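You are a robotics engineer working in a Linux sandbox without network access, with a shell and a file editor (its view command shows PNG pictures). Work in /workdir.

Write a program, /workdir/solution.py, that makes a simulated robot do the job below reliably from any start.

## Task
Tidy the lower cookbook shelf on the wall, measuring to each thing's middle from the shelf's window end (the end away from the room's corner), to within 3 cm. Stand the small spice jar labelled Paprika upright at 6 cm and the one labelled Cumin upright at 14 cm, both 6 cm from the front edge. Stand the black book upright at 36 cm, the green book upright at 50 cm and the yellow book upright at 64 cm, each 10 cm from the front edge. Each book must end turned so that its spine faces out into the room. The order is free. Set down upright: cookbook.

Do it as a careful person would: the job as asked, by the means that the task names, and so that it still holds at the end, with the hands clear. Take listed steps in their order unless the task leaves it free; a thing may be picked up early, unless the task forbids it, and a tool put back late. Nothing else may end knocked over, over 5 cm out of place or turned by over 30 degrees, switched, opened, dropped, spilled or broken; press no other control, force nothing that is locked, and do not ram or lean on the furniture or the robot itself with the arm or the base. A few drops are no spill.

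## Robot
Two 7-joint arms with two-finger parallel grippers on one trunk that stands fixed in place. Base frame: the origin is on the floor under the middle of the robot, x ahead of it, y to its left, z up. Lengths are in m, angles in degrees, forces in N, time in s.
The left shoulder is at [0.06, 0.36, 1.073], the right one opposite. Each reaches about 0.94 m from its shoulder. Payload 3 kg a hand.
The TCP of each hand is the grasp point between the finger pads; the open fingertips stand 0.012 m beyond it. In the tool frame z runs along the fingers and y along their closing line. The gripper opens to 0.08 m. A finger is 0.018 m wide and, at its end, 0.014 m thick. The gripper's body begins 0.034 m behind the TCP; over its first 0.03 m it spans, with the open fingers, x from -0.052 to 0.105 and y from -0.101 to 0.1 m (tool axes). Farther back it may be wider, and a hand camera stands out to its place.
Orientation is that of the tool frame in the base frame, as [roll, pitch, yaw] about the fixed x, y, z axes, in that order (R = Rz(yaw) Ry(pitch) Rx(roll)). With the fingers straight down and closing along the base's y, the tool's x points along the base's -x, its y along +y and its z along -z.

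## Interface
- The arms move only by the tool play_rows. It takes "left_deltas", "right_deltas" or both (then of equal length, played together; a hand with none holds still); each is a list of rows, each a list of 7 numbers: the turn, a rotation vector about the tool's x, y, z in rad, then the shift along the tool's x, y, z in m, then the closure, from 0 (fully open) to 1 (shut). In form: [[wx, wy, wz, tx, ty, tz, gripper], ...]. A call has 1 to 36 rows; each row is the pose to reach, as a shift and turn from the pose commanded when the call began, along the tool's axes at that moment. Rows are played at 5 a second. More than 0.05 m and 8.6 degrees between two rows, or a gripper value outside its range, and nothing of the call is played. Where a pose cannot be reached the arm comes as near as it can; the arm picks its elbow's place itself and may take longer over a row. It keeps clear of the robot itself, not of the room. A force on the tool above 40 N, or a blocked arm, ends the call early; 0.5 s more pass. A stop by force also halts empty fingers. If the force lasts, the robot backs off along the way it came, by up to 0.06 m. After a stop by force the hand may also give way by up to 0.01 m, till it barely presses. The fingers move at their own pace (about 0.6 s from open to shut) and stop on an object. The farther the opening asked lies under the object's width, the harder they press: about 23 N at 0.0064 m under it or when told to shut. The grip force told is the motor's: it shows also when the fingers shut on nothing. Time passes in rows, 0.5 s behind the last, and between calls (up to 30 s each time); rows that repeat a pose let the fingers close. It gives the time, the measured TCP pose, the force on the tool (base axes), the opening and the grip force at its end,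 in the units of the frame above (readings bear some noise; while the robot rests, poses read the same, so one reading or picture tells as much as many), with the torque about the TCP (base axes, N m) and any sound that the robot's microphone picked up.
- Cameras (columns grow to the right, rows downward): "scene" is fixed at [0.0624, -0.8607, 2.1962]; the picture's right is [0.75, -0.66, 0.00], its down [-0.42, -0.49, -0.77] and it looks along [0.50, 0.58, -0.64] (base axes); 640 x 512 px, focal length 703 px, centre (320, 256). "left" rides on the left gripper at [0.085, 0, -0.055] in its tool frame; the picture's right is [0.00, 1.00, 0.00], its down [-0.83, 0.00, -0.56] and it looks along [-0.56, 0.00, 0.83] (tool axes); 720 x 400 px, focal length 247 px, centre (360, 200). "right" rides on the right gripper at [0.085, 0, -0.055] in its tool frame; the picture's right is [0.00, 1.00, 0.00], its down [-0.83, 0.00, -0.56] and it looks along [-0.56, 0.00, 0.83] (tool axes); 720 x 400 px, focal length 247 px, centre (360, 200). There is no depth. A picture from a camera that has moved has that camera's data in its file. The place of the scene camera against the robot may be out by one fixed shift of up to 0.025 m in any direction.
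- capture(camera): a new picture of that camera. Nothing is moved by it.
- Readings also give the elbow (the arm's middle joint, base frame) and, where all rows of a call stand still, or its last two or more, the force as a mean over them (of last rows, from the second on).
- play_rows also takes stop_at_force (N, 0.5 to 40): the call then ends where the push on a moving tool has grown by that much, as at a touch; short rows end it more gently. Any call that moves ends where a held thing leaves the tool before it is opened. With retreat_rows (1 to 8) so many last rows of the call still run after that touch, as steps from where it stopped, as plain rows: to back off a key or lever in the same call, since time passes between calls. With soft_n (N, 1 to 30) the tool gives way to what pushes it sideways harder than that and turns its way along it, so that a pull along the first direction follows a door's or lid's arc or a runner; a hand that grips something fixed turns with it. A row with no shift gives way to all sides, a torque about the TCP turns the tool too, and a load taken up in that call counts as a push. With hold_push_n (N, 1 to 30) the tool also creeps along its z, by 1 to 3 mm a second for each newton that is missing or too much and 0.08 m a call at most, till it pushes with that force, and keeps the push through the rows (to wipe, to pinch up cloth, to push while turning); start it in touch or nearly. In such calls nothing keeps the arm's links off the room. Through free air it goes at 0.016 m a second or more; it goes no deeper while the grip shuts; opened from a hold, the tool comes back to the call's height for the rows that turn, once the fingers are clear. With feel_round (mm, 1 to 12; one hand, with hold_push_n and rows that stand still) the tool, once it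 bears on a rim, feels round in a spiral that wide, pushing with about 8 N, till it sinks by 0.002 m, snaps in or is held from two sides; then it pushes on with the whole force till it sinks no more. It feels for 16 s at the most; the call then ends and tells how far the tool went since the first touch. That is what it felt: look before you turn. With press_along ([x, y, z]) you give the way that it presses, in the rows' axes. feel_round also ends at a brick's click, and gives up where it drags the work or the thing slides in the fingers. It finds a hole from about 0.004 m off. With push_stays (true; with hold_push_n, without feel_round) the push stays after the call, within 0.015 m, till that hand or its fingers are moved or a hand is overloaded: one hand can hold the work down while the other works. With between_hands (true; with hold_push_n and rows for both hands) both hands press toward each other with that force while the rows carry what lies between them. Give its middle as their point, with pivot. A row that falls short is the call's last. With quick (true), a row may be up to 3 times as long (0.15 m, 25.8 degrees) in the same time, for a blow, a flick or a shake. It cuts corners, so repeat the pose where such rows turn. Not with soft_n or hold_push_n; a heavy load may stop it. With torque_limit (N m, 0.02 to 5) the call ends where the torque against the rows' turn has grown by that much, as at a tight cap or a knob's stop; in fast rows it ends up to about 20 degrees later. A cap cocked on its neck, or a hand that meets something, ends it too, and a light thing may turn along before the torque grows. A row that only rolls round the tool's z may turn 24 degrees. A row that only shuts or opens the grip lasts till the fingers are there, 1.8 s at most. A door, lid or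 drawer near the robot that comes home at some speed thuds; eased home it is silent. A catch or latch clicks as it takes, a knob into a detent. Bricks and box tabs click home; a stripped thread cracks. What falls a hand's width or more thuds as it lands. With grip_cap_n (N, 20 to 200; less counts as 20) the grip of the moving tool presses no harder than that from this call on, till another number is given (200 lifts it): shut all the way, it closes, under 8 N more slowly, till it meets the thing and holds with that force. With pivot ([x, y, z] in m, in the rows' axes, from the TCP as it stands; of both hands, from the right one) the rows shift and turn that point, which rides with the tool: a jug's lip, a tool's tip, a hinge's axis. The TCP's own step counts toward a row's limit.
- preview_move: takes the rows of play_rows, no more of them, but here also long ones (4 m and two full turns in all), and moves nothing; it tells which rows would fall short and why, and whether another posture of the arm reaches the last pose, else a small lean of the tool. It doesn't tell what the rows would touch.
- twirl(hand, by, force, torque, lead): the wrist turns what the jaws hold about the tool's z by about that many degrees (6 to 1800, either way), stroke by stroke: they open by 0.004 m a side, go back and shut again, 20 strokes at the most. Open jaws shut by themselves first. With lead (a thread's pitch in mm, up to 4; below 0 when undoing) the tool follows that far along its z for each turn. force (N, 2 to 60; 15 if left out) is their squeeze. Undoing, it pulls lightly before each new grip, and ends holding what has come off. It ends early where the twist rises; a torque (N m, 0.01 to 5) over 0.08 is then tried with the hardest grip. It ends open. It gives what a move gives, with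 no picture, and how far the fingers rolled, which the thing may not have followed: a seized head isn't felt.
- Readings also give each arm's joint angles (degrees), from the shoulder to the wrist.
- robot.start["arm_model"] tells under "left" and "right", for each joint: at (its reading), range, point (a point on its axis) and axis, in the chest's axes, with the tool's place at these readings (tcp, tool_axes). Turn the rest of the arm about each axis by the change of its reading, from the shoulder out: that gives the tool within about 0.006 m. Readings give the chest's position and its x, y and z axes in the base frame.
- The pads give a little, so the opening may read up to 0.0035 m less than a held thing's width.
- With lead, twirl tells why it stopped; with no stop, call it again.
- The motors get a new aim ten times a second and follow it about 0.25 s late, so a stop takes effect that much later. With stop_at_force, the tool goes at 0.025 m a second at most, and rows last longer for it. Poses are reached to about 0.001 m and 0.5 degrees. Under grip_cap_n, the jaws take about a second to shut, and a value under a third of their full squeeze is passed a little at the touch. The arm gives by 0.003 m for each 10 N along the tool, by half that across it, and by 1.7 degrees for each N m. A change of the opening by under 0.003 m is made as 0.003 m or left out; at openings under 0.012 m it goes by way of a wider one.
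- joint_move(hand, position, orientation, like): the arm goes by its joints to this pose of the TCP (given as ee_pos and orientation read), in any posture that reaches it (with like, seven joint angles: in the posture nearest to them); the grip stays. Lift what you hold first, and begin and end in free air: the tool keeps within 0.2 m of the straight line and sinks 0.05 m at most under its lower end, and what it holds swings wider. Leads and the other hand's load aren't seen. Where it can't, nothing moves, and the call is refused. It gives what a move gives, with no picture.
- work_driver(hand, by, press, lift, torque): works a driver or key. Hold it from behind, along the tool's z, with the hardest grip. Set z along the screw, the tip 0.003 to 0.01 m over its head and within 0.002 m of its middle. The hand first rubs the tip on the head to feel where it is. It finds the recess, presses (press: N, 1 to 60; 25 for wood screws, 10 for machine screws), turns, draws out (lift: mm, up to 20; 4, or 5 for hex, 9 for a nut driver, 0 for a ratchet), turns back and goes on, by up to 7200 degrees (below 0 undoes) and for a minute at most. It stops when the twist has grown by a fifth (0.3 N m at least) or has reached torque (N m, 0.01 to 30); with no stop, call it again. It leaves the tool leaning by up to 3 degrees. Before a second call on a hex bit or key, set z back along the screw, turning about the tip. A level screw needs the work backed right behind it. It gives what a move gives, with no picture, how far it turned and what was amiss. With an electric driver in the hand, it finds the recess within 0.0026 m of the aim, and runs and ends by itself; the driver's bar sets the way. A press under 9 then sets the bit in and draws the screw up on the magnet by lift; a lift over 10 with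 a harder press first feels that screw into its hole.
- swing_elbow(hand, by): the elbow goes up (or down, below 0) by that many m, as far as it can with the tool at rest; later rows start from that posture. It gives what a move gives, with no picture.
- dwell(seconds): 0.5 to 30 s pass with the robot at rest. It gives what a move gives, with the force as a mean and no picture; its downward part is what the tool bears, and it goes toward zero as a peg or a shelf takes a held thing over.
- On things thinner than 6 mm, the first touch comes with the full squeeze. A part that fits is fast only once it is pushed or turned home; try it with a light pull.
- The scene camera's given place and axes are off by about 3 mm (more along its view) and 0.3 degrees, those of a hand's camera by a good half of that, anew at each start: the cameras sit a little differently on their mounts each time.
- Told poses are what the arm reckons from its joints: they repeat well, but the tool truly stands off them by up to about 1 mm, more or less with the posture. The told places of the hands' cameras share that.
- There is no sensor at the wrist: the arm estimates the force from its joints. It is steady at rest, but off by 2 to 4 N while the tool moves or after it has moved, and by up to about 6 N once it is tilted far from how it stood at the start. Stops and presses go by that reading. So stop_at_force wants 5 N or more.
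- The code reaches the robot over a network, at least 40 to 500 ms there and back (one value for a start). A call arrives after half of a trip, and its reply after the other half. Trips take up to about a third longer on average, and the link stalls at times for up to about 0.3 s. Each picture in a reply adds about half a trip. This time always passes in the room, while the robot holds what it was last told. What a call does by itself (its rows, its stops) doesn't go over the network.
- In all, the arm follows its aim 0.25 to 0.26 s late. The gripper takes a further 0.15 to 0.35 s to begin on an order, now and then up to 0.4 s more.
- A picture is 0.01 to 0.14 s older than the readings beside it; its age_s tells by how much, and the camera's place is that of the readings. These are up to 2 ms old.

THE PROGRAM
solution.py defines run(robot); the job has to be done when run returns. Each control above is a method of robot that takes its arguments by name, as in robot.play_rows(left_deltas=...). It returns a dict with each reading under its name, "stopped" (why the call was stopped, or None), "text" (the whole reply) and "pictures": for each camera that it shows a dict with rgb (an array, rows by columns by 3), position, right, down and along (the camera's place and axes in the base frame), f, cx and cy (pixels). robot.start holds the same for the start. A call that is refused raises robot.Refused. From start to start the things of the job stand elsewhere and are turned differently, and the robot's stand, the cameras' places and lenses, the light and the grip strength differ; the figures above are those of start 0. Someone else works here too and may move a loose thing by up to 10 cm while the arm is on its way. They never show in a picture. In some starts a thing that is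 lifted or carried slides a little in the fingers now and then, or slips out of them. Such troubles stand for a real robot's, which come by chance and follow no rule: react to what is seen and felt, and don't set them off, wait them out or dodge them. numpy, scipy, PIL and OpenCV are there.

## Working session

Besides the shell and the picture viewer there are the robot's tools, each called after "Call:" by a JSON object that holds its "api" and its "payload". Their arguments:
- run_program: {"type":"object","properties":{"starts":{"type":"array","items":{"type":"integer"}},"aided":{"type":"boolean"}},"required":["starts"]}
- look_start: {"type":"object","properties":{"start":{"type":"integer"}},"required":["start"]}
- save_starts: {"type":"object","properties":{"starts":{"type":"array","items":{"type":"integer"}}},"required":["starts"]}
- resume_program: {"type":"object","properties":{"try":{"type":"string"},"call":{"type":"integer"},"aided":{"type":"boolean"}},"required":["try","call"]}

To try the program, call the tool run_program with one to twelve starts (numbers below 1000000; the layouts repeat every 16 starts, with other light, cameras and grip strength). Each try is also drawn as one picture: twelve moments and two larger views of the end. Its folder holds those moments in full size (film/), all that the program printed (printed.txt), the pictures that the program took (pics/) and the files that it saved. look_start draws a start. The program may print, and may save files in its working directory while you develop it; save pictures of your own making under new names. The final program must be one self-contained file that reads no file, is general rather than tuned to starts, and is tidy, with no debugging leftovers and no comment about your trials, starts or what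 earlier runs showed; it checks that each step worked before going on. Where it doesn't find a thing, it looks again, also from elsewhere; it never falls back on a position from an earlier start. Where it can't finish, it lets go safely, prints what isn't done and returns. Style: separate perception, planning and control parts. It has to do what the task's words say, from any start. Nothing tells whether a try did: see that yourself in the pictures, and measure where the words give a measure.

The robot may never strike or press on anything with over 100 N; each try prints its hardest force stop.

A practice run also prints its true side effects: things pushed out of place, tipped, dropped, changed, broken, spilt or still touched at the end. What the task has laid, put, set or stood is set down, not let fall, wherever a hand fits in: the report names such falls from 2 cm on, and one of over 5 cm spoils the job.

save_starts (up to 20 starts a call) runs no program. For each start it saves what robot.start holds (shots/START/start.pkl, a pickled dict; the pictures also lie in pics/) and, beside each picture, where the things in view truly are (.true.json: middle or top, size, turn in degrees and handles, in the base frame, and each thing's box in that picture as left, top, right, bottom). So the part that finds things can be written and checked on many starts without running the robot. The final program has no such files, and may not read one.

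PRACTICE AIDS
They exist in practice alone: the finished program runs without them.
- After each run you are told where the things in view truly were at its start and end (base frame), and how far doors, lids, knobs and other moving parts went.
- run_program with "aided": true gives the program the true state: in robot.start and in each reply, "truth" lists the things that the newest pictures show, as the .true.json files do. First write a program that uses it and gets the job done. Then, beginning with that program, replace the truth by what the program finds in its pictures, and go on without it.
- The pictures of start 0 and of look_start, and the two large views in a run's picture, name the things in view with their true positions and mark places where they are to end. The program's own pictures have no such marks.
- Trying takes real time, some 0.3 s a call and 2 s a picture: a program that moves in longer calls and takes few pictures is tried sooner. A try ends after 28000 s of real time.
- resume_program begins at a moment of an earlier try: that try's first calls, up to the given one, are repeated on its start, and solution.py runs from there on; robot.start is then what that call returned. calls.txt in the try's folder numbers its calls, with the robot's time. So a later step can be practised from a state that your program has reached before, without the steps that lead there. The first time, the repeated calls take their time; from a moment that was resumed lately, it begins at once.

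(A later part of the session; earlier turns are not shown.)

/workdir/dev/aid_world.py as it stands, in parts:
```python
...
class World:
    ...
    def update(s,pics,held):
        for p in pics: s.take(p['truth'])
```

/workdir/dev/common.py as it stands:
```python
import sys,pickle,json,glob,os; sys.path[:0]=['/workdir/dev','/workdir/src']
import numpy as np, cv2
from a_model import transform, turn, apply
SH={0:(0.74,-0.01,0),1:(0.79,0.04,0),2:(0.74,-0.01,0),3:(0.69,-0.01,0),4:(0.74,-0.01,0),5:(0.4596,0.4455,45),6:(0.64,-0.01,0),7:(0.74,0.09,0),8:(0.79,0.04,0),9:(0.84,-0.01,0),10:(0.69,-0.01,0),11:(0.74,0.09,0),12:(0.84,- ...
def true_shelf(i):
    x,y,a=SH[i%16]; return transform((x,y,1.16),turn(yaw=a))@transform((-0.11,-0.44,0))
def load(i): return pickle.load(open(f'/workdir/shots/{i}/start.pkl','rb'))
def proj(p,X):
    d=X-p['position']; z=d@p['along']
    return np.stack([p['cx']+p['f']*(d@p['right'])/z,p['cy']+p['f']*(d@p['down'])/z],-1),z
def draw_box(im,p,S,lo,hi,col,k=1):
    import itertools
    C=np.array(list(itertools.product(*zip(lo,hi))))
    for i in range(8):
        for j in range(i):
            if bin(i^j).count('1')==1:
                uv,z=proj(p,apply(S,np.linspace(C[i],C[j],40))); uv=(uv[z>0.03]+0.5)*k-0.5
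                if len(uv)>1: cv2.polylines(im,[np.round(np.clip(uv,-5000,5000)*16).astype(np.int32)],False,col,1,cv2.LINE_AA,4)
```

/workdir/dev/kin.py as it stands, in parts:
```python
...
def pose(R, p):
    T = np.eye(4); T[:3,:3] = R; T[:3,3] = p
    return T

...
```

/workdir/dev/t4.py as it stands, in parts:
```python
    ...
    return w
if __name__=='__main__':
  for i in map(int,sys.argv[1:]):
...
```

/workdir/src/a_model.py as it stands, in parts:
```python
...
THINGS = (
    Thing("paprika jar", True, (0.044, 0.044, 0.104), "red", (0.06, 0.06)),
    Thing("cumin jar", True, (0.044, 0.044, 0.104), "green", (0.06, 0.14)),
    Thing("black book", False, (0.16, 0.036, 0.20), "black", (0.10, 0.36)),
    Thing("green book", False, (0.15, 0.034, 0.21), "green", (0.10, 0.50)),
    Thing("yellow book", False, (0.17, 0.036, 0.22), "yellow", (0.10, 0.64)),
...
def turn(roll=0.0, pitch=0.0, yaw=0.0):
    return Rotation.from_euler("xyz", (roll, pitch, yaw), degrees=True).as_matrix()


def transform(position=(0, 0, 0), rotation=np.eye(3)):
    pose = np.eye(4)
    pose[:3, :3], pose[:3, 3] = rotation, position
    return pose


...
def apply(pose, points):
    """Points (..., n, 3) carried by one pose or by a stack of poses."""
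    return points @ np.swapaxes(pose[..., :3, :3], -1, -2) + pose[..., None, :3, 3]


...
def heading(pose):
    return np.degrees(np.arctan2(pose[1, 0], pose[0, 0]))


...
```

```bash
cd /workdir; cat > dev/data.py <<'EOF'
import sys,json,glob,os,pickle,re
sys.path[:0]=['/workdir/dev','/workdir/src']
import numpy as np, cv2
from common import *
from a_model import *
def true_things(truth,shelf):
    out={}
    for t in truth:
        if 'centre' not in t or 'size' not in t: continue
        name=t['name']
        if name=='cookbook': name={0.2:'black book',0.21:'green book',0.22:'yellow book'}.get(t['size'][2])
        if name in [T.name for T in THINGS]:
            p=apply(np.linalg.inv(shelf),np.array([t['centre']]))[0]
            if p[2]>0.3: continue
            out[name]=(p,(t['yaw']+90-heading(shelf)+180)%360-180,t['tilt'])
    return out
def read_pic(png):
    p=json.load(open(png[:-4]+'.json'))
    for k in ('position','right','down','along'): p[k]=np.array(p[k])
    p['rgb']=cv2.imread(png)[...,::-1].copy(); p['file']=png
    return p
def run_pics(run):
    """pictures of a run in order, with truth"""
    start=int(re.search(r'start(\d+)',run).group(1)); S=true_shelf(start)
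    log=json.load(open(f'/workdir/runs/{run}/log.json'))
    files=sorted(f for f in glob.glob(f'/workdir/runs/{run}/pics/*.png') if not os.path.basename(f).startswith('000'))
    assert len(files)==len(log),(len(files),len(log))
    out=[]; state={}
    for f,e in zip(files,log):
        p=read_pic(f); assert np.abs(p['position']-e['pos']).max()<2e-4
        state={**state,**true_things(e['truth'],S)}
        p.update(cam=e['cam'],truth=dict(state),seen=list(true_things(e['truth'],S)),w=e['w'],gf=e['gf'],n=e['n'],shelf=S,start=start)
        out.append(p)
    return out
RUNS=sorted(os.path.basename(os.path.dirname(f)) for f in glob.glob('/workdir/runs/*/log.json'))
def sheet(ims,cols,path,scale=1):
    ims=[cv2.resize(i,None,fx=scale,fy=scale,interpolation=cv2.INTER_AREA) if scale!=1 else i for i in ims]
    h=max(i.shape[0] for i in ims); w=max(i.shape[1] for i in ims)
    rows=-(-len(ims)//cols); out=np.zeros((rows*h,cols*w,3),np.uint8)
    for k,i in enumerate(ims): out[k//cols*h:k//cols*h+i.shape[0],k%cols*w:k%cols*w+i.shape[1]]=i
    cv2.imwrite(path,out[...,::-1])
EOF
python3 -c "
import sys; sys.path.insert(0,'dev')
from data import *
print(RUNS)
ims=[]
for r in RUNS:
    P=run_pics(r); print(r,len(P)); ims+=[P[0]['rgb'],P[1]['rgb']]
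sheet(ims[:8],2,'view/a.png'); sheet(ims[8:],2,'view/b.png')
"
```

```text
['006_start5', '008_start5', '009_start1', '009_start11', '009_start12', '009_start2', '009_start3', '009_start6']
006_start5 2
008_start5 46
009_start1 40
009_start11 42
009_start12 41
009_start2 39
009_start3 40
009_start6 39
```

View /workdir/view/a.png

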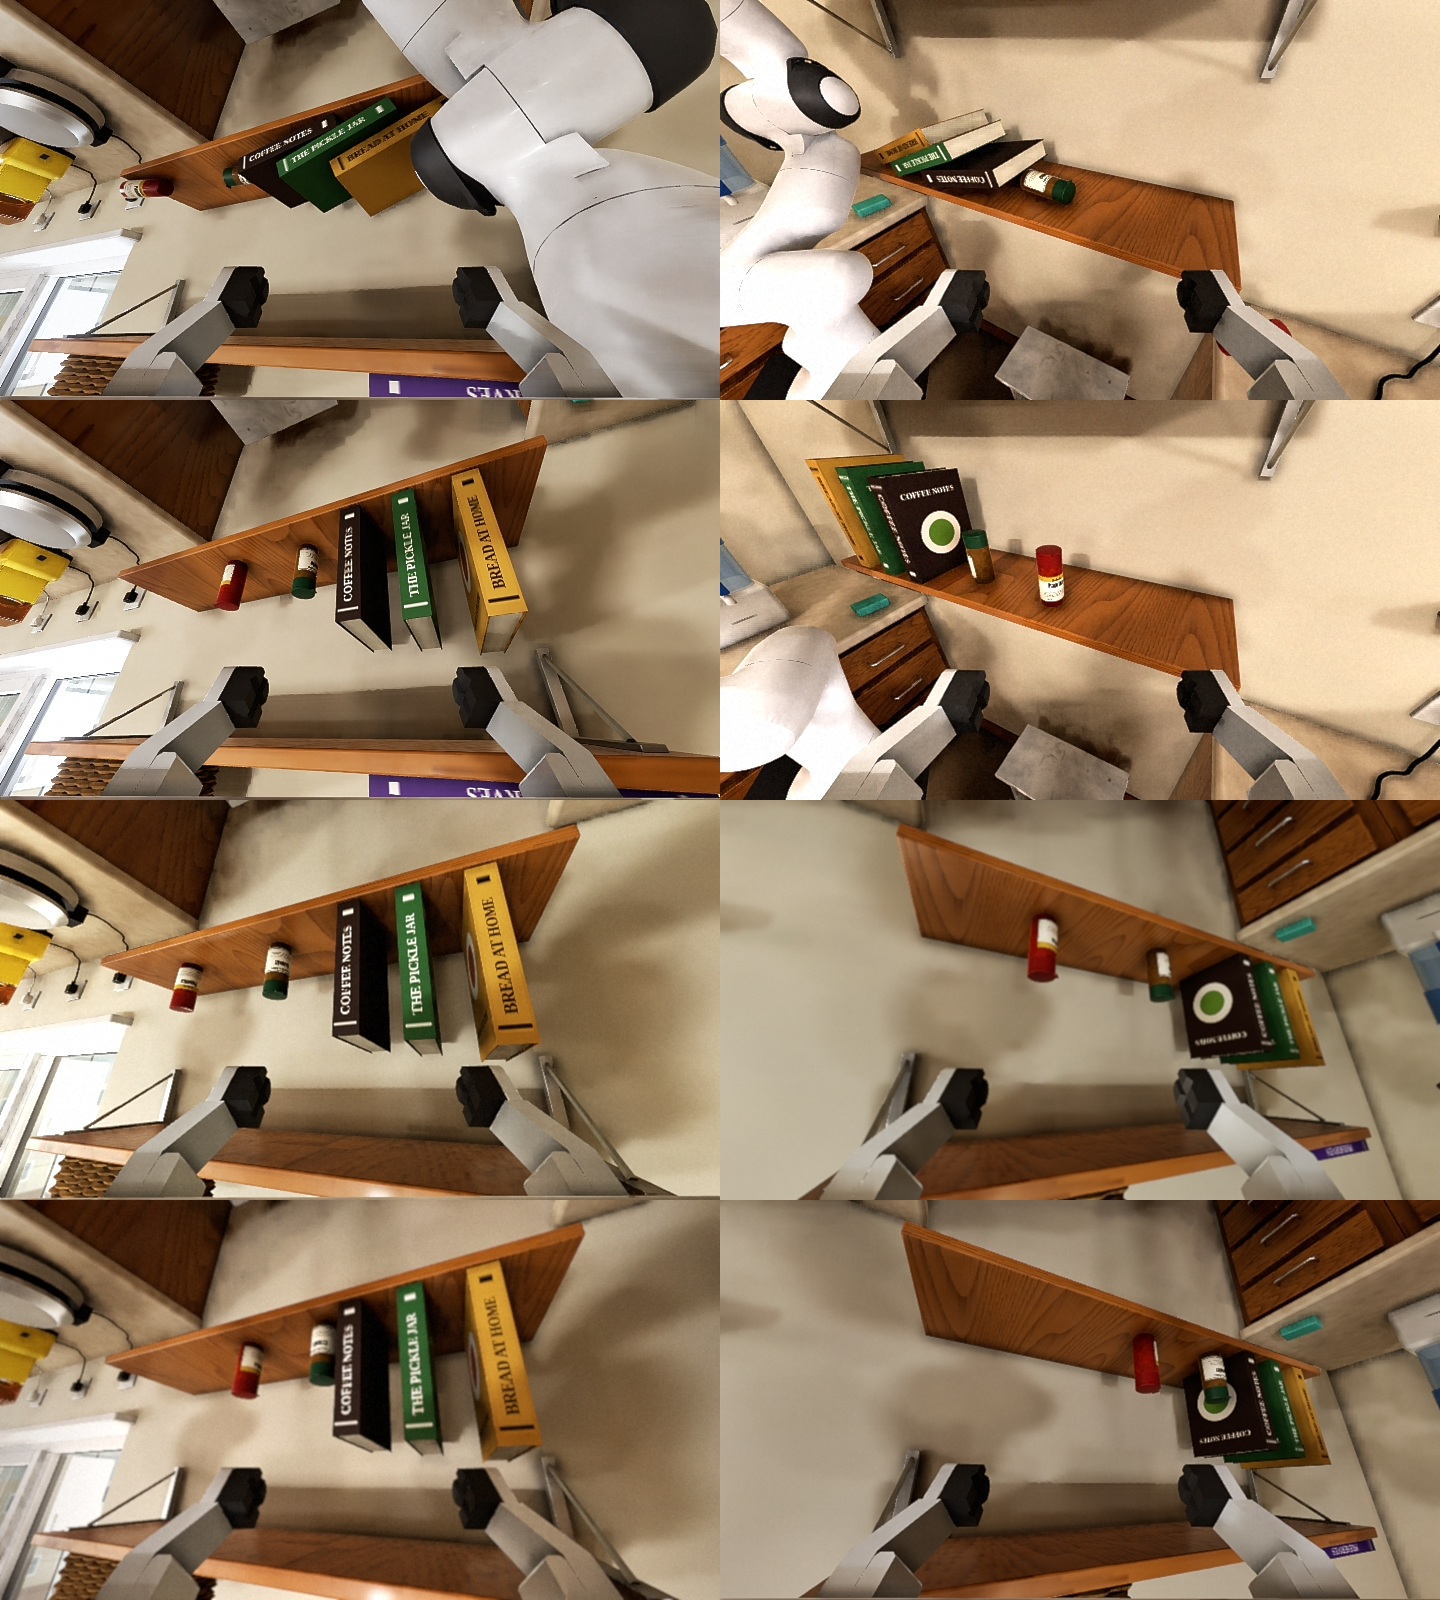

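View /workdir/view/b.png

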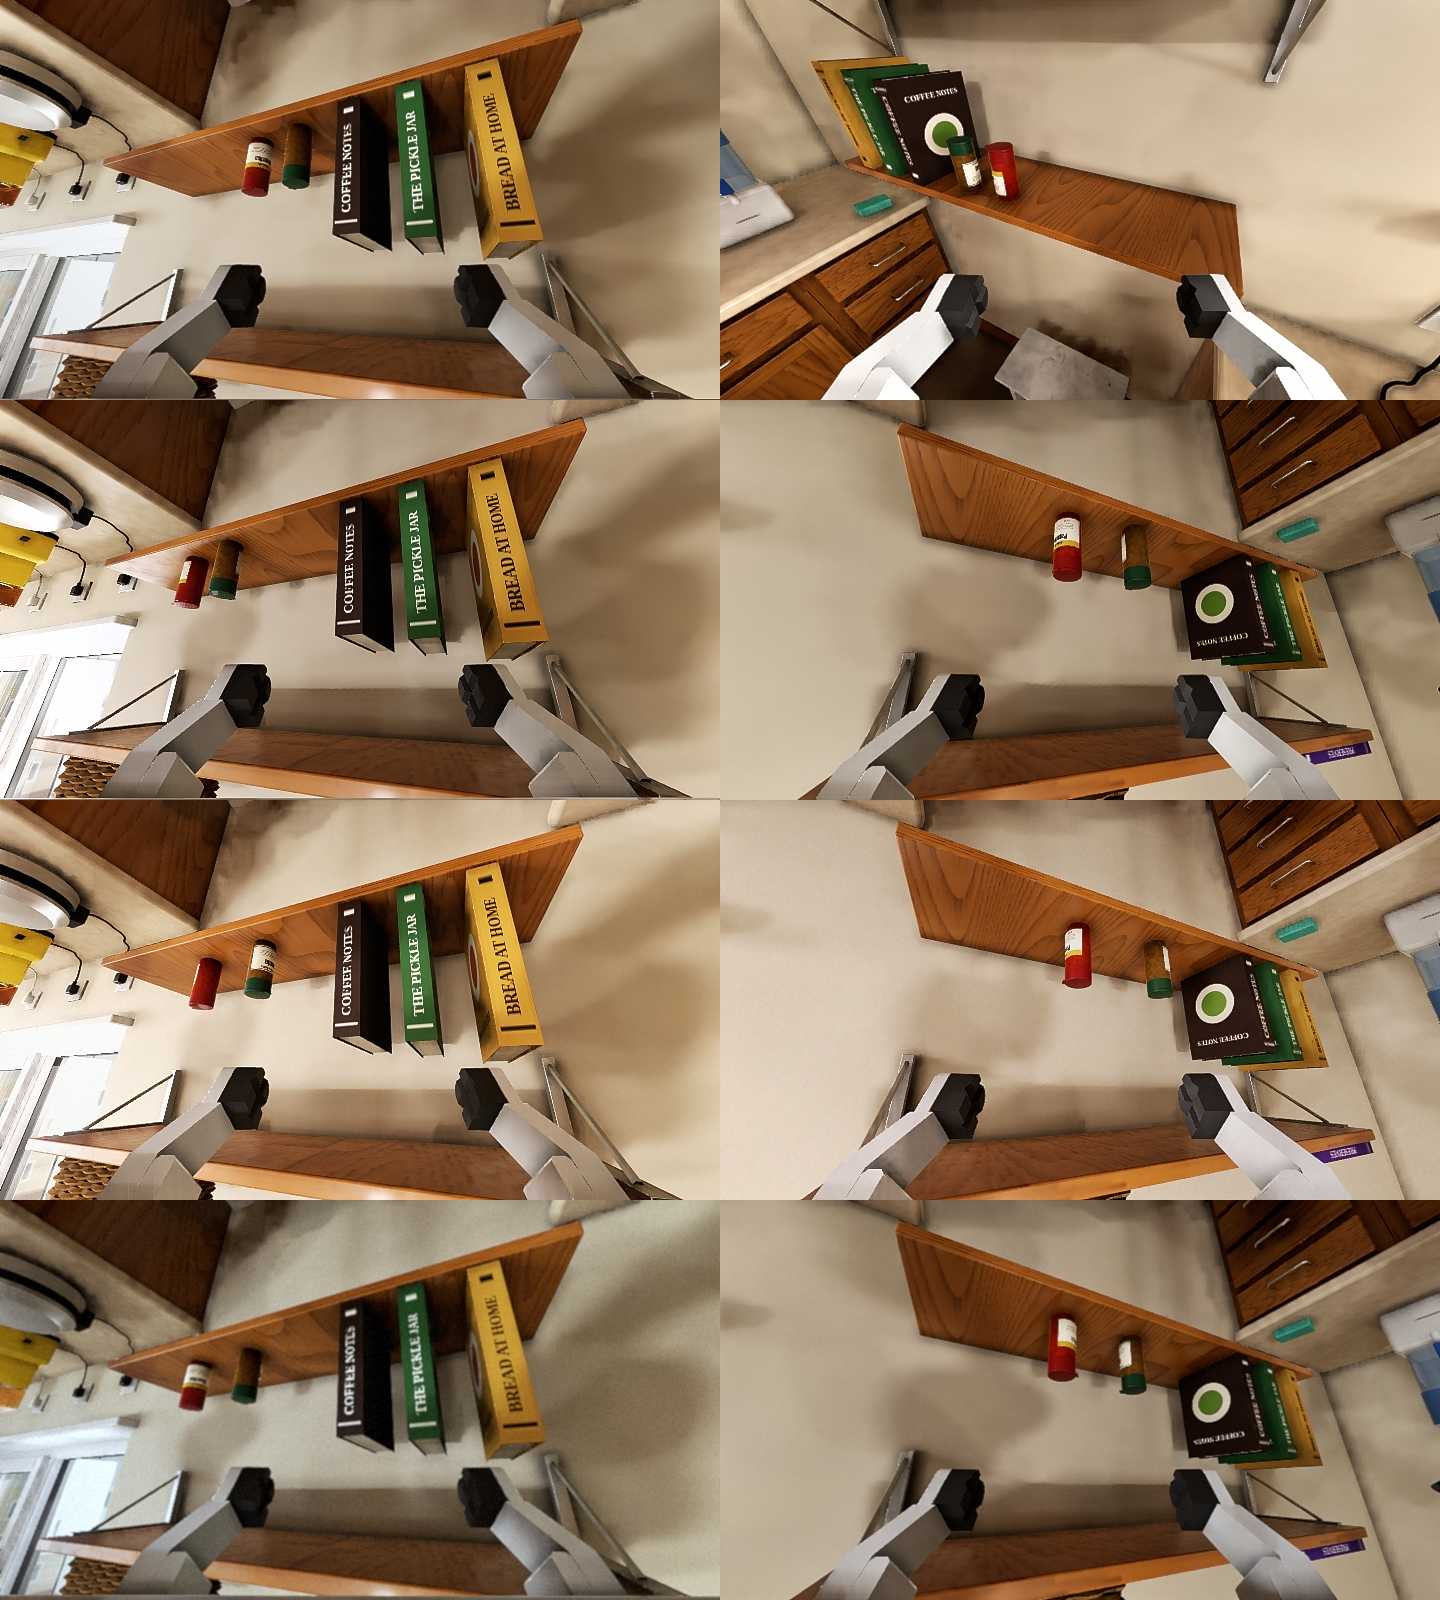

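```bash
cd /workdir; python3 -c "
import sys; sys.path.insert(0,'dev')
from data import *
P=run_pics('009_start11')
sheet([p['rgb'] for p in P[2:23]],3,'view/a.png',0.7); sheet([p['rgb'] for p in P[23:]],3,'view/b.png',0.7)
"
```

```text
(no output)
```

View /workdir/view/a.png

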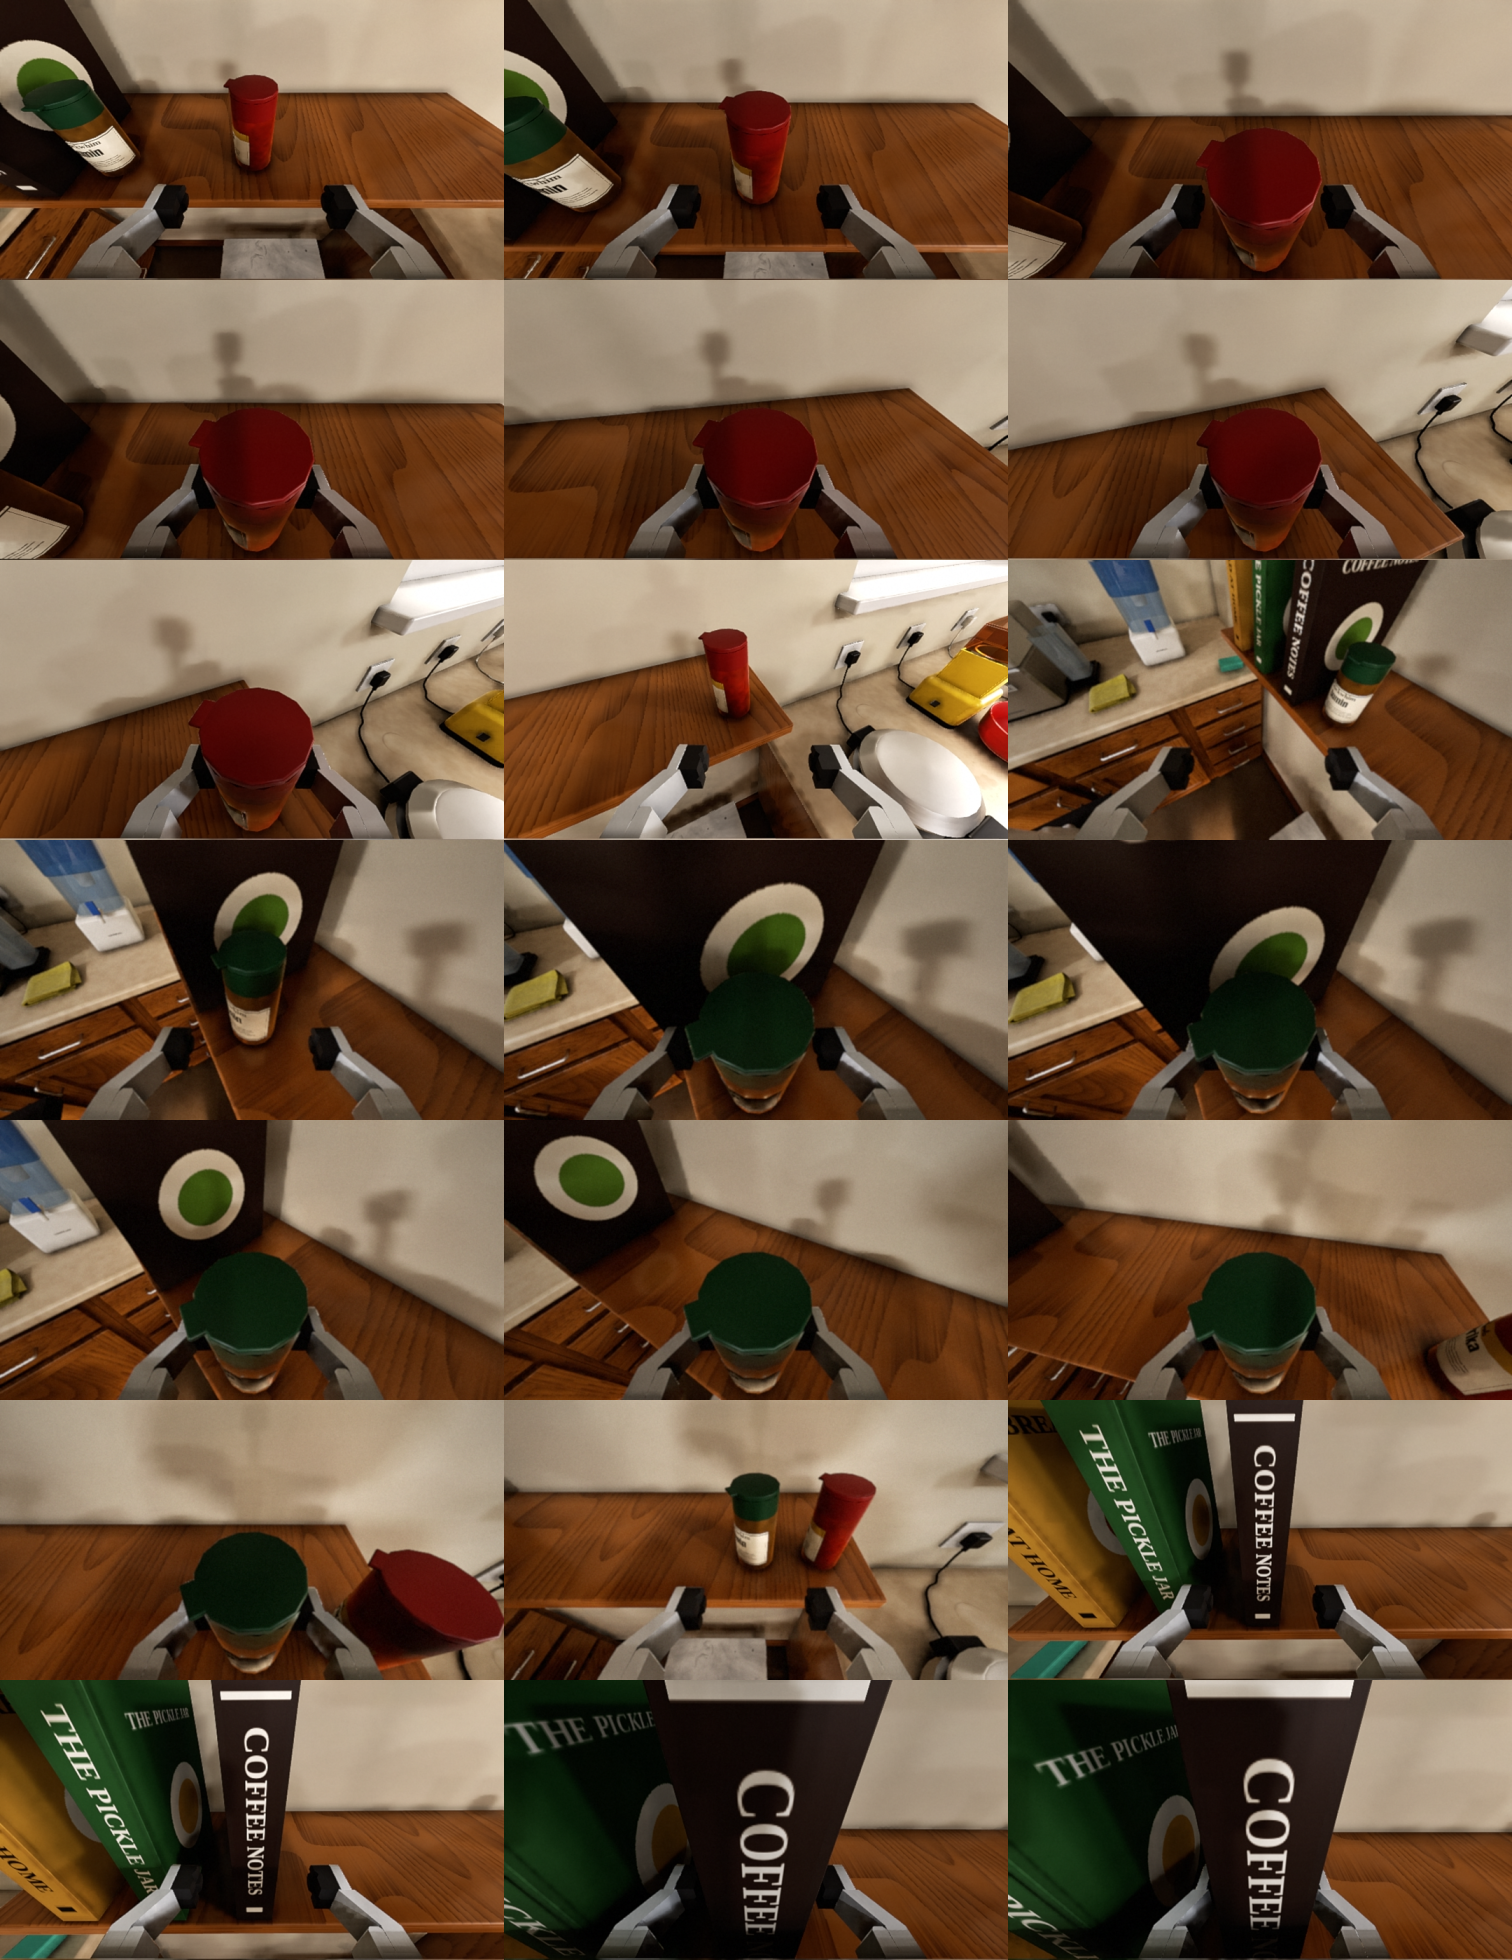

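View /workdir/view/b.png

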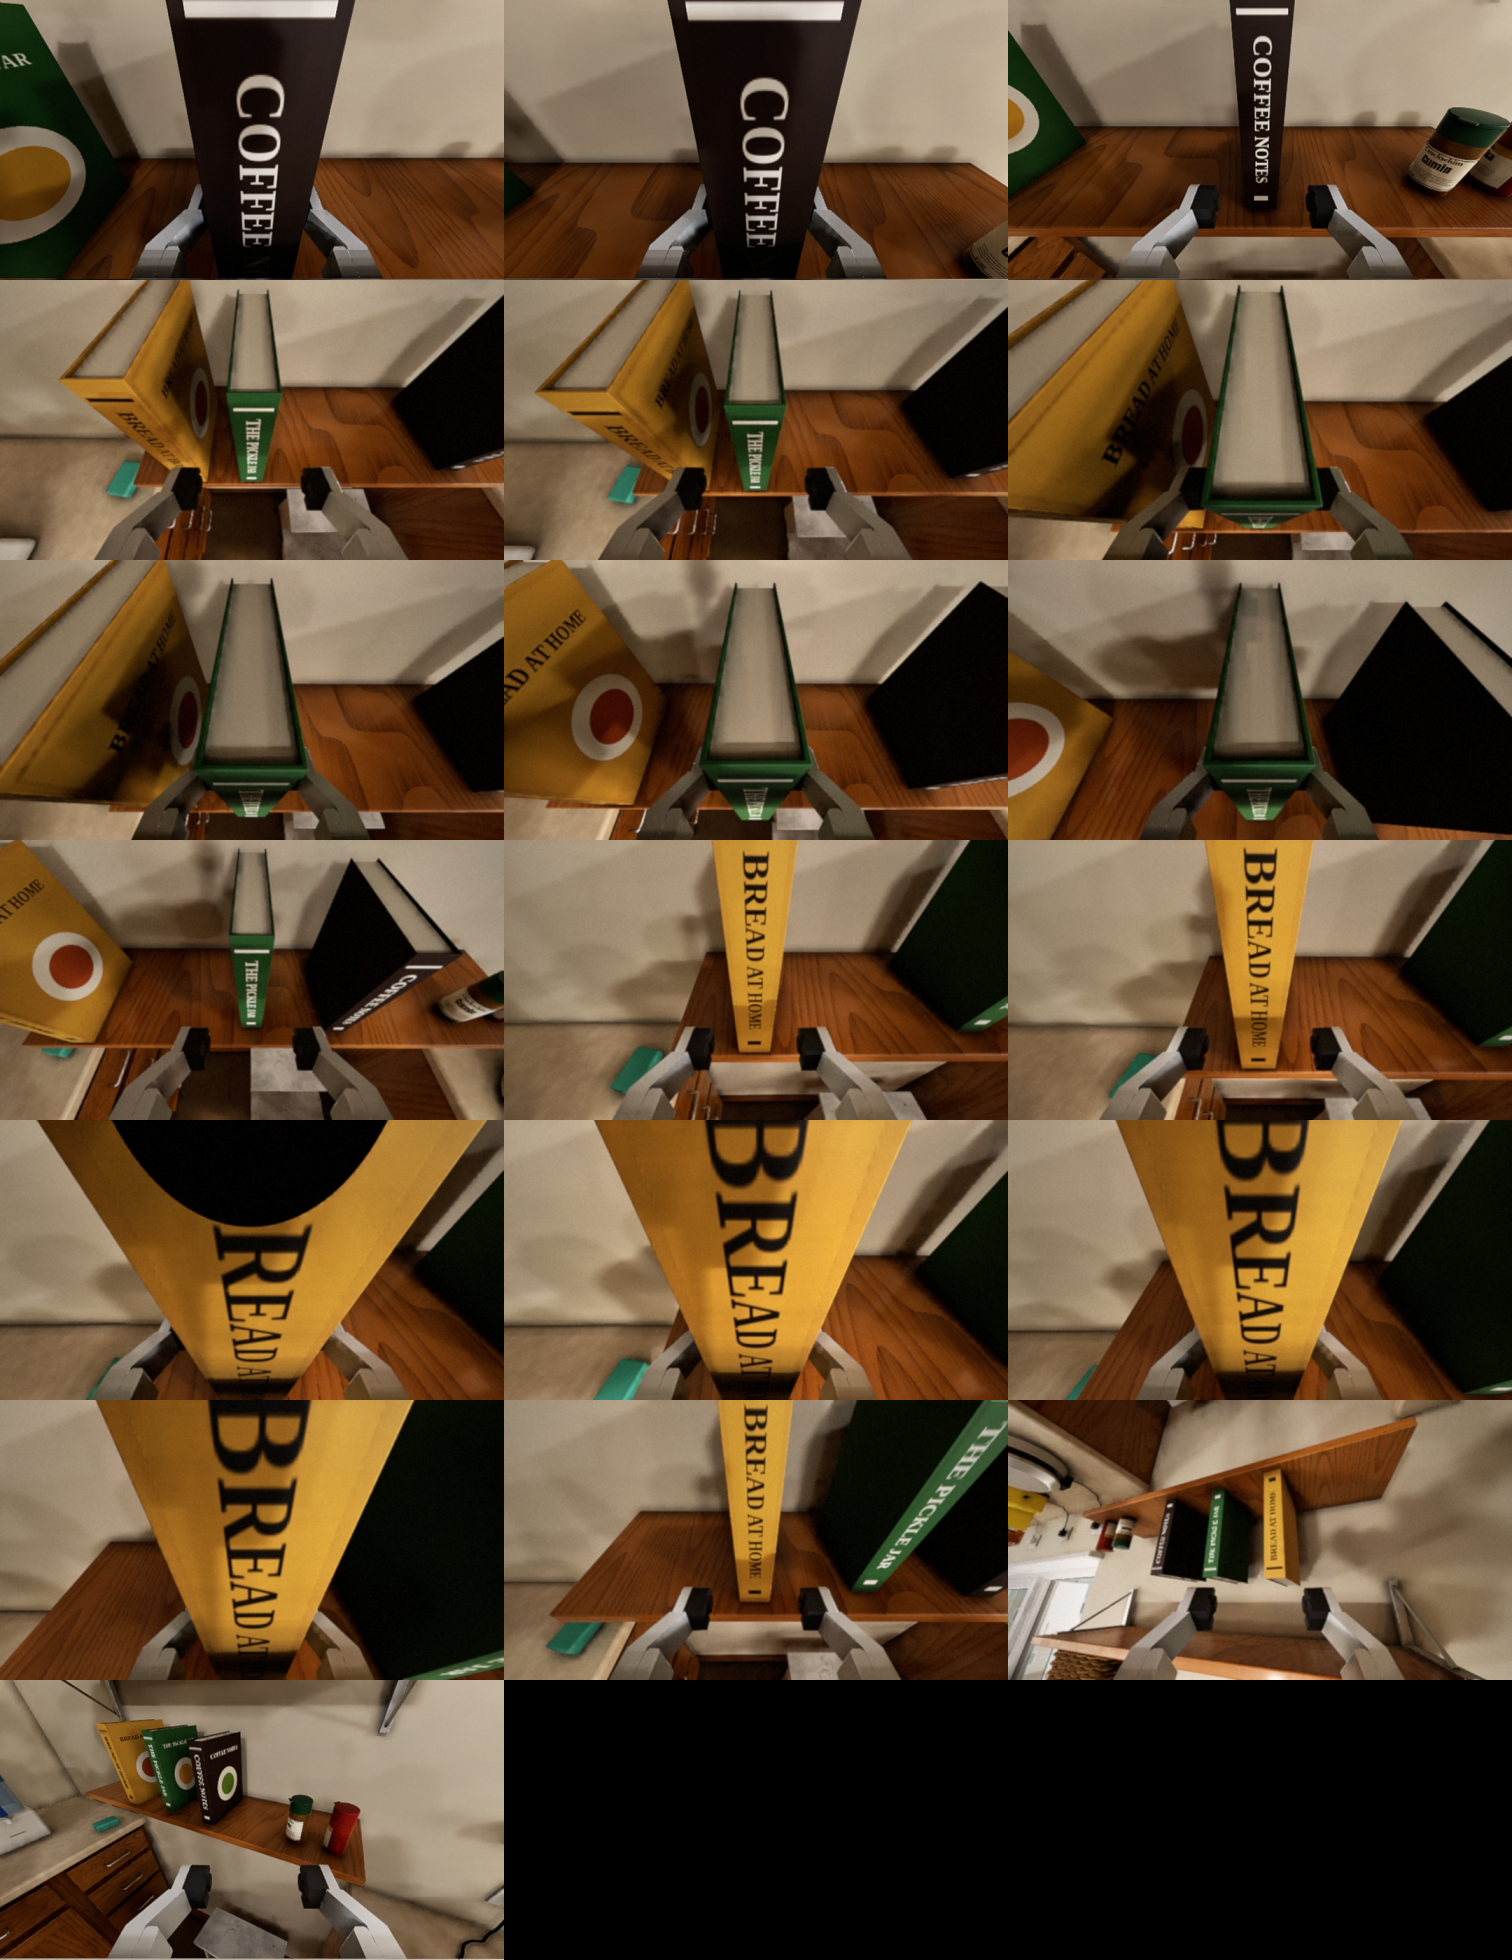

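```bash
cd /workdir; cat > dev/stats.py <<'EOF'
from data import *
def rays(p):
    h,w=p['rgb'].shape[:2]; u,v=np.meshgrid((np.arange(w)+.5-p['cx'])/p['f'],(np.arange(h)+.5-p['cy'])/p['f'])
    D=u[...,None]*p['right']+v[...,None]*p['down']+p['along']
    Si=np.linalg.inv(p['shelf']); return apply(Si,p['position'][None])[0], D@Si[:3,:3].T
def hitbox(o,D,pose,half):
    o=(o-pose[:3,3])@pose[:3,:3]; D=D@pose[:3,:3]
    with np.errstate(all='ignore'):
        a,b=(-half-o)/D,(half-o)/D
    lo=np.minimum(a,b); t0=lo.max(-1); t1=np.maximum(a,b).min(-1)
    return np.where((t0<t1)&(t0>0),t0,np.inf), lo.argmax(-1)
def hitcyl(o,D,c,r,z0,z1):
    o=o-np.array([c[0],c[1],0]); a=D[...,0]**2+D[...,1]**2; b=o[0]*D[...,0]+o[1]*D[...,1]; cc=o[0]**2+o[1]**2-r*r
    with np.errstate(all='ignore'):
        s=np.sqrt(b*b-a*cc); ta,tb=(z0-o[2])/D[...,2],(z1-o[2])/D[...,2]
        t0=np.maximum((-b-s)/a,np.minimum(ta,tb)); t1=np.minimum((-b+s)/a,np.maximum(ta,tb))
    return np.where((t0<t1)&(t0>0),t0,np.inf)
NAMES=['none','wall','wood','red lid','red body','green lid','cumin body','black','green','yellow','pages']
def labels(p):
    o,D=rays(p); best=np.full(D.shape[:2],np.inf); lab=np.zeros(D.shape[:2],np.uint8)
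    def put(t,l):
        m=t<best; best[m]=t[m]; lab[m]=l if np.isscalar(l) else l[m]
    put(hitbox(o,D,transform((.23,.44,.1)),np.array([.01,.5,.12]))[0],1)
    put(hitbox(o,D,transform((.11,.44,-.009)),np.array([.11,.44,.009]))[0],2)
    for T in THINGS:
        if T.name not in p['truth']: continue
        c,yaw,tl=p['truth'][T.name]
        if T.is_jar:
            z=c[2]-.049; k=3 if T.colour=='red' else 5
            put(hitcyl(o,D,c,.022,z+.082,z+.103),k); put(hitcyl(o,D,c,.021,z,z+.082),k+1)
        else:
            t,f=hitbox(o,D,transform(c,turn(pitch=tl,yaw=yaw)),T.half); put(t,np.where(f==2,10,NAMES.index(T.colour)))
    lab[262:,:]=np.where(np.abs(np.arange(720)-360)<270,0,lab[262:,:])
    out=np.zeros_like(lab)
    for k in range(1,11): out[cv2.erode((lab==k).astype(np.uint8),np.ones((5,5),np.uint8))>0]=k
    return out
if __name__=='__main__':
    rng=np.random.default_rng(0); rows=[]
    for ri,r in enumerate(RUNS[1:]):
        for k,p in enumerate(run_pics(r)):
            L=labels(p); im=cv2.GaussianBlur(p['rgb'].astype(np.float32),(0,0),0.8)
            for c in range(1,11):
                px=im[L==c]
                if len(px)>20:
                    px=px[rng.integers(0,len(px),300)]; rows.append(np.column_stack([px,np.full((300,3),(c,ri,k))]))
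    np.save('dev/px.npy',np.vstack(rows))
EOF
cd dev; time python3 stats.py; python3 -c "
import numpy as np
from stats import *
X=np.load('px.npy') if 0 else np.load('/workdir/dev/px.npy')
" 2>&1 | tail -1; ls
```

```text
FileNotFoundError: [Errno 2] No such file or directory: '/workdir/dev/px.npy'
aid_world.py
common.py
ctl.py
data.py
e1.py
e2.py
e3.py
kin.py
spheres.py
stats.py
t1.py
t2.py
t3.py
t4.py
t5.py
t6.py
trace.pyTraceback (most recent call last):
  File "/workdir/dev/stats.py", line 46, in <module>
    np.save('dev/px.npy',np.vstack(rows))
    ~~~~~~~^^^^^^^^^^^^^^^^^^^^^^^^^^^^^^
    file_ctx = open(file, "wb")
FileNotFoundError: [Errno 2] No such file or directory: 'dev/px.npy'

real	1m8.091s
user	0m59.394s
sys	0m8.645s
```

```bash
cd /workdir; sed -i "s#'dev/px.npy'#'/workdir/dev/px.npy'#" dev/stats.py; python3 dev/stats.py; cat > dev/plotpx.py <<'EOF'
from stats import *
X=np.load('/workdir/dev/px.npy')
cols={1:(160,160,160),2:(255,140,0),3:(255,0,0),4:(255,0,255),5:(0,255,255),6:(120,60,20),7:(60,60,255),8:(0,220,0),9:(255,255,0),10:(255,255,255)}
def plot(xs,ys,c,xr,yr):
    im=np.zeros((500,700,3),np.uint8); o=np.random.permutation(len(xs))[:150000]
    u=((xs[o]-xr[0])/(xr[1]-xr[0])*699).clip(0,699).astype(int); v=499-((ys[o]-yr[0])/(yr[1]-yr[0])*499).clip(0,499).astype(int)
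    im[v,u]=np.array([cols.get(k,(0,0,0)) for k in range(11)])[c[o].astype(int)]
    for x in np.arange(np.ceil(xr[0]*2)/2,xr[1],.5): uu=int((x-xr[0])/(xr[1]-xr[0])*699); im[::5,uu]=90; cv2.putText(im,'%.1f'%x,(uu,495),0,.4,(255,255,255))
    for y in np.arange(np.ceil(yr[0]*2)/2,yr[1],.5): vv=499-int((y-yr[0])/(yr[1]-yr[0])*499); im[vv,::5]=90; cv2.putText(im,'%.1f'%y,(0,vv),0,.4,(255,255,255))
    return im
l=np.log(X[:,:3]+8); c=X[:,3]
ln=l.copy()
for key in np.unique(X[:,4]*100+X[:,5]):
    m=X[:,4]*100+X[:,5]==key; w=m&(c==1)
    if w.any(): ln[m]-=np.median(l[w],0)
ims=[]
for a in (l,ln):
    ims+=[plot(a[:,0]-a[:,1],a[:,1]-a[:,2],c,(-1.5,2.3),(-.6,2.)),plot(a[:,0]-a[:,1],a.max(1),c,(-1.5,2.3),(2,5.7) if a is l else (-3.2,.6))]
sheet(ims,2,'/workdir/view/a.png')
for k in range(1,11):
    m=c==k; print(NAMES[k],*[np.percentile(v,[5,25,50,75,95]).round(2) for v in (l[m,0]-l[m,1],l[m,1]-l[m,2],l[m].max(1))])
EOF
python3 dev/plotpx.py
```

```text
wall [0.07 0.09 0.11 0.14 0.23] [0.11 0.15 0.17 0.2  0.36] [4.56 5.06 5.18 5.29 5.45]
wood [0.49 0.58 0.61 0.66 0.78] [0.46 0.78 0.86 0.96 1.18] [3.76 4.39 4.65 4.84 5.08]
red lid [0.38 1.17 1.53 1.79 1.98] [0.07 0.17 0.23 0.28 0.38] [4.01 4.43 4.6  4.78 5.04]
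red body [0.07 0.23 1.   1.6  1.9 ] [0.06 0.18 0.32 0.59 1.14] [3.43 4.16 4.6  4.98 5.41]
green lid [-0.75 -0.62 -0.48 -0.29  0.03] [0.27 0.48 0.58 0.67 0.77] [3.04 3.5  3.7  3.96 4.46]
cumin body [0.05 0.2  0.54 0.67 0.86] [0.1  0.26 0.63 1.07 1.31] [3.05 3.91 4.37 4.77 5.38]
black [0.02 0.15 0.3  0.44 0.55] [0.01 0.08 0.14 0.22 0.34] [2.36 2.63 3.31 3.92 5.28]
green [-0.73 -0.58 -0.45 -0.26  0.06] [0.16 0.54 0.7  0.82 0.97] [2.72 3.19 3.96 4.39 5.13]
yellow [0.15 0.33 0.4  0.46 0.6 ] [0.24 0.91 1.07 1.21 1.37] [3.55 4.47 4.92 5.14 5.39]
pages [0.08 0.12 0.14 0.17 0.28] [0.16 0.2  0.22 0.25 0.5 ] [4.14 4.72 4.95 5.05 5.17]
```

View /workdir/view/a.png

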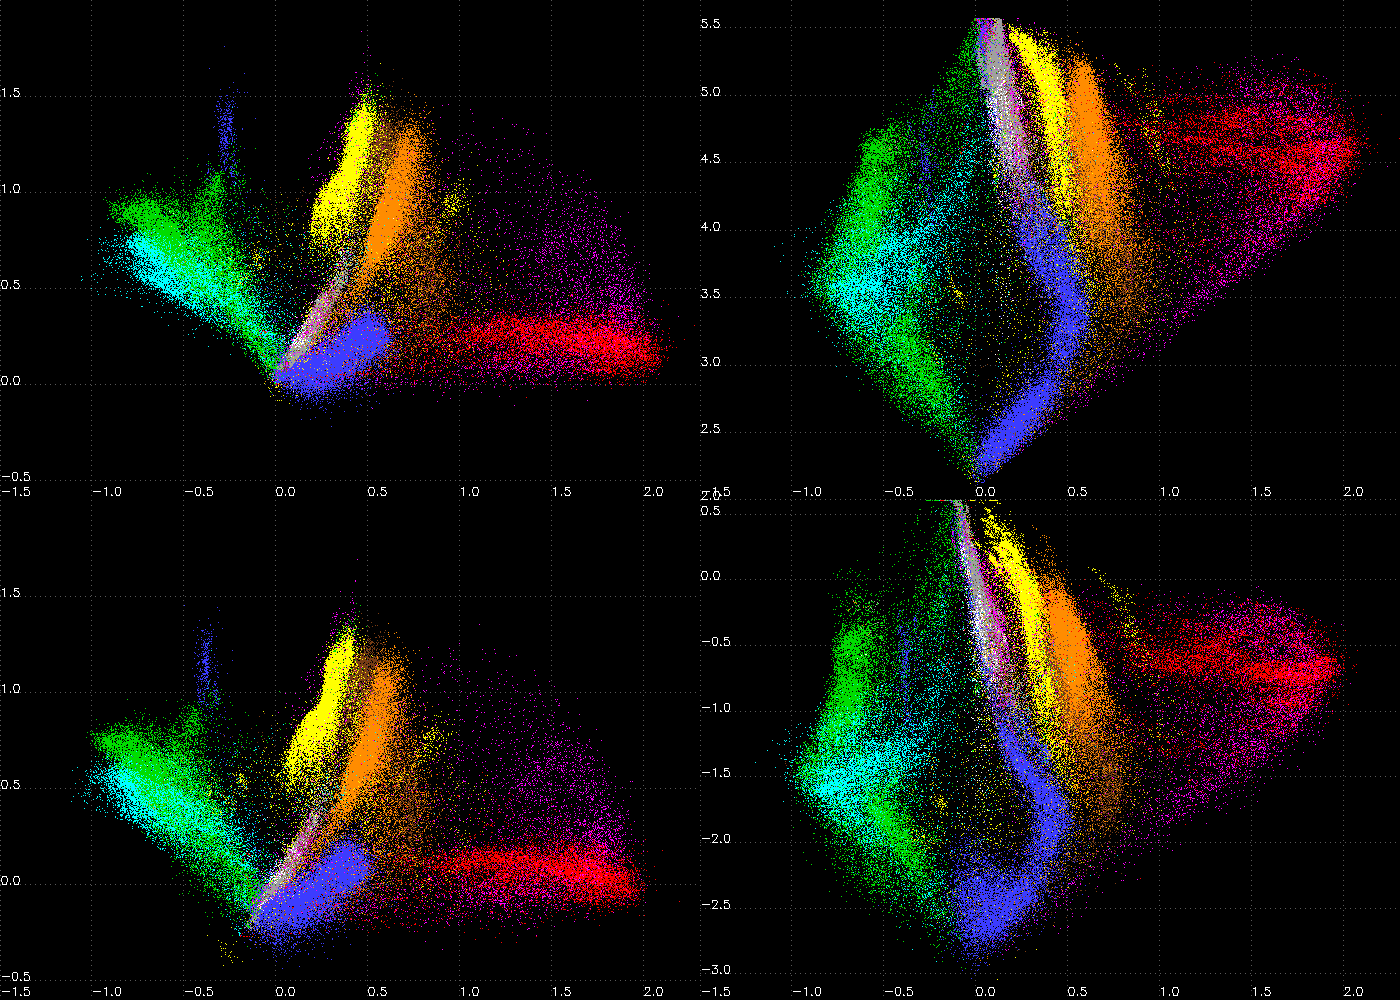

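```bash
cd /workdir; python3 -c "
import sys; sys.path.insert(0,'dev')
from data import *
ims=[]
for s in (5,9,22,27,37):
    st=load(s)
    for c in ('scene','left','right'):
        p=st['pictures'][c]; im=p['rgb'].copy()
        for z in (0,.36): draw_box(im,p,true_shelf(s),(0,0,z-.018),(.22,.88,z),(0,0,255))
        ims.append(cv2.resize(im,(500,400)) if c=='scene' else im)
sheet(ims,3,'view/a.png',0.72)
"
```

```text
(no output)
```

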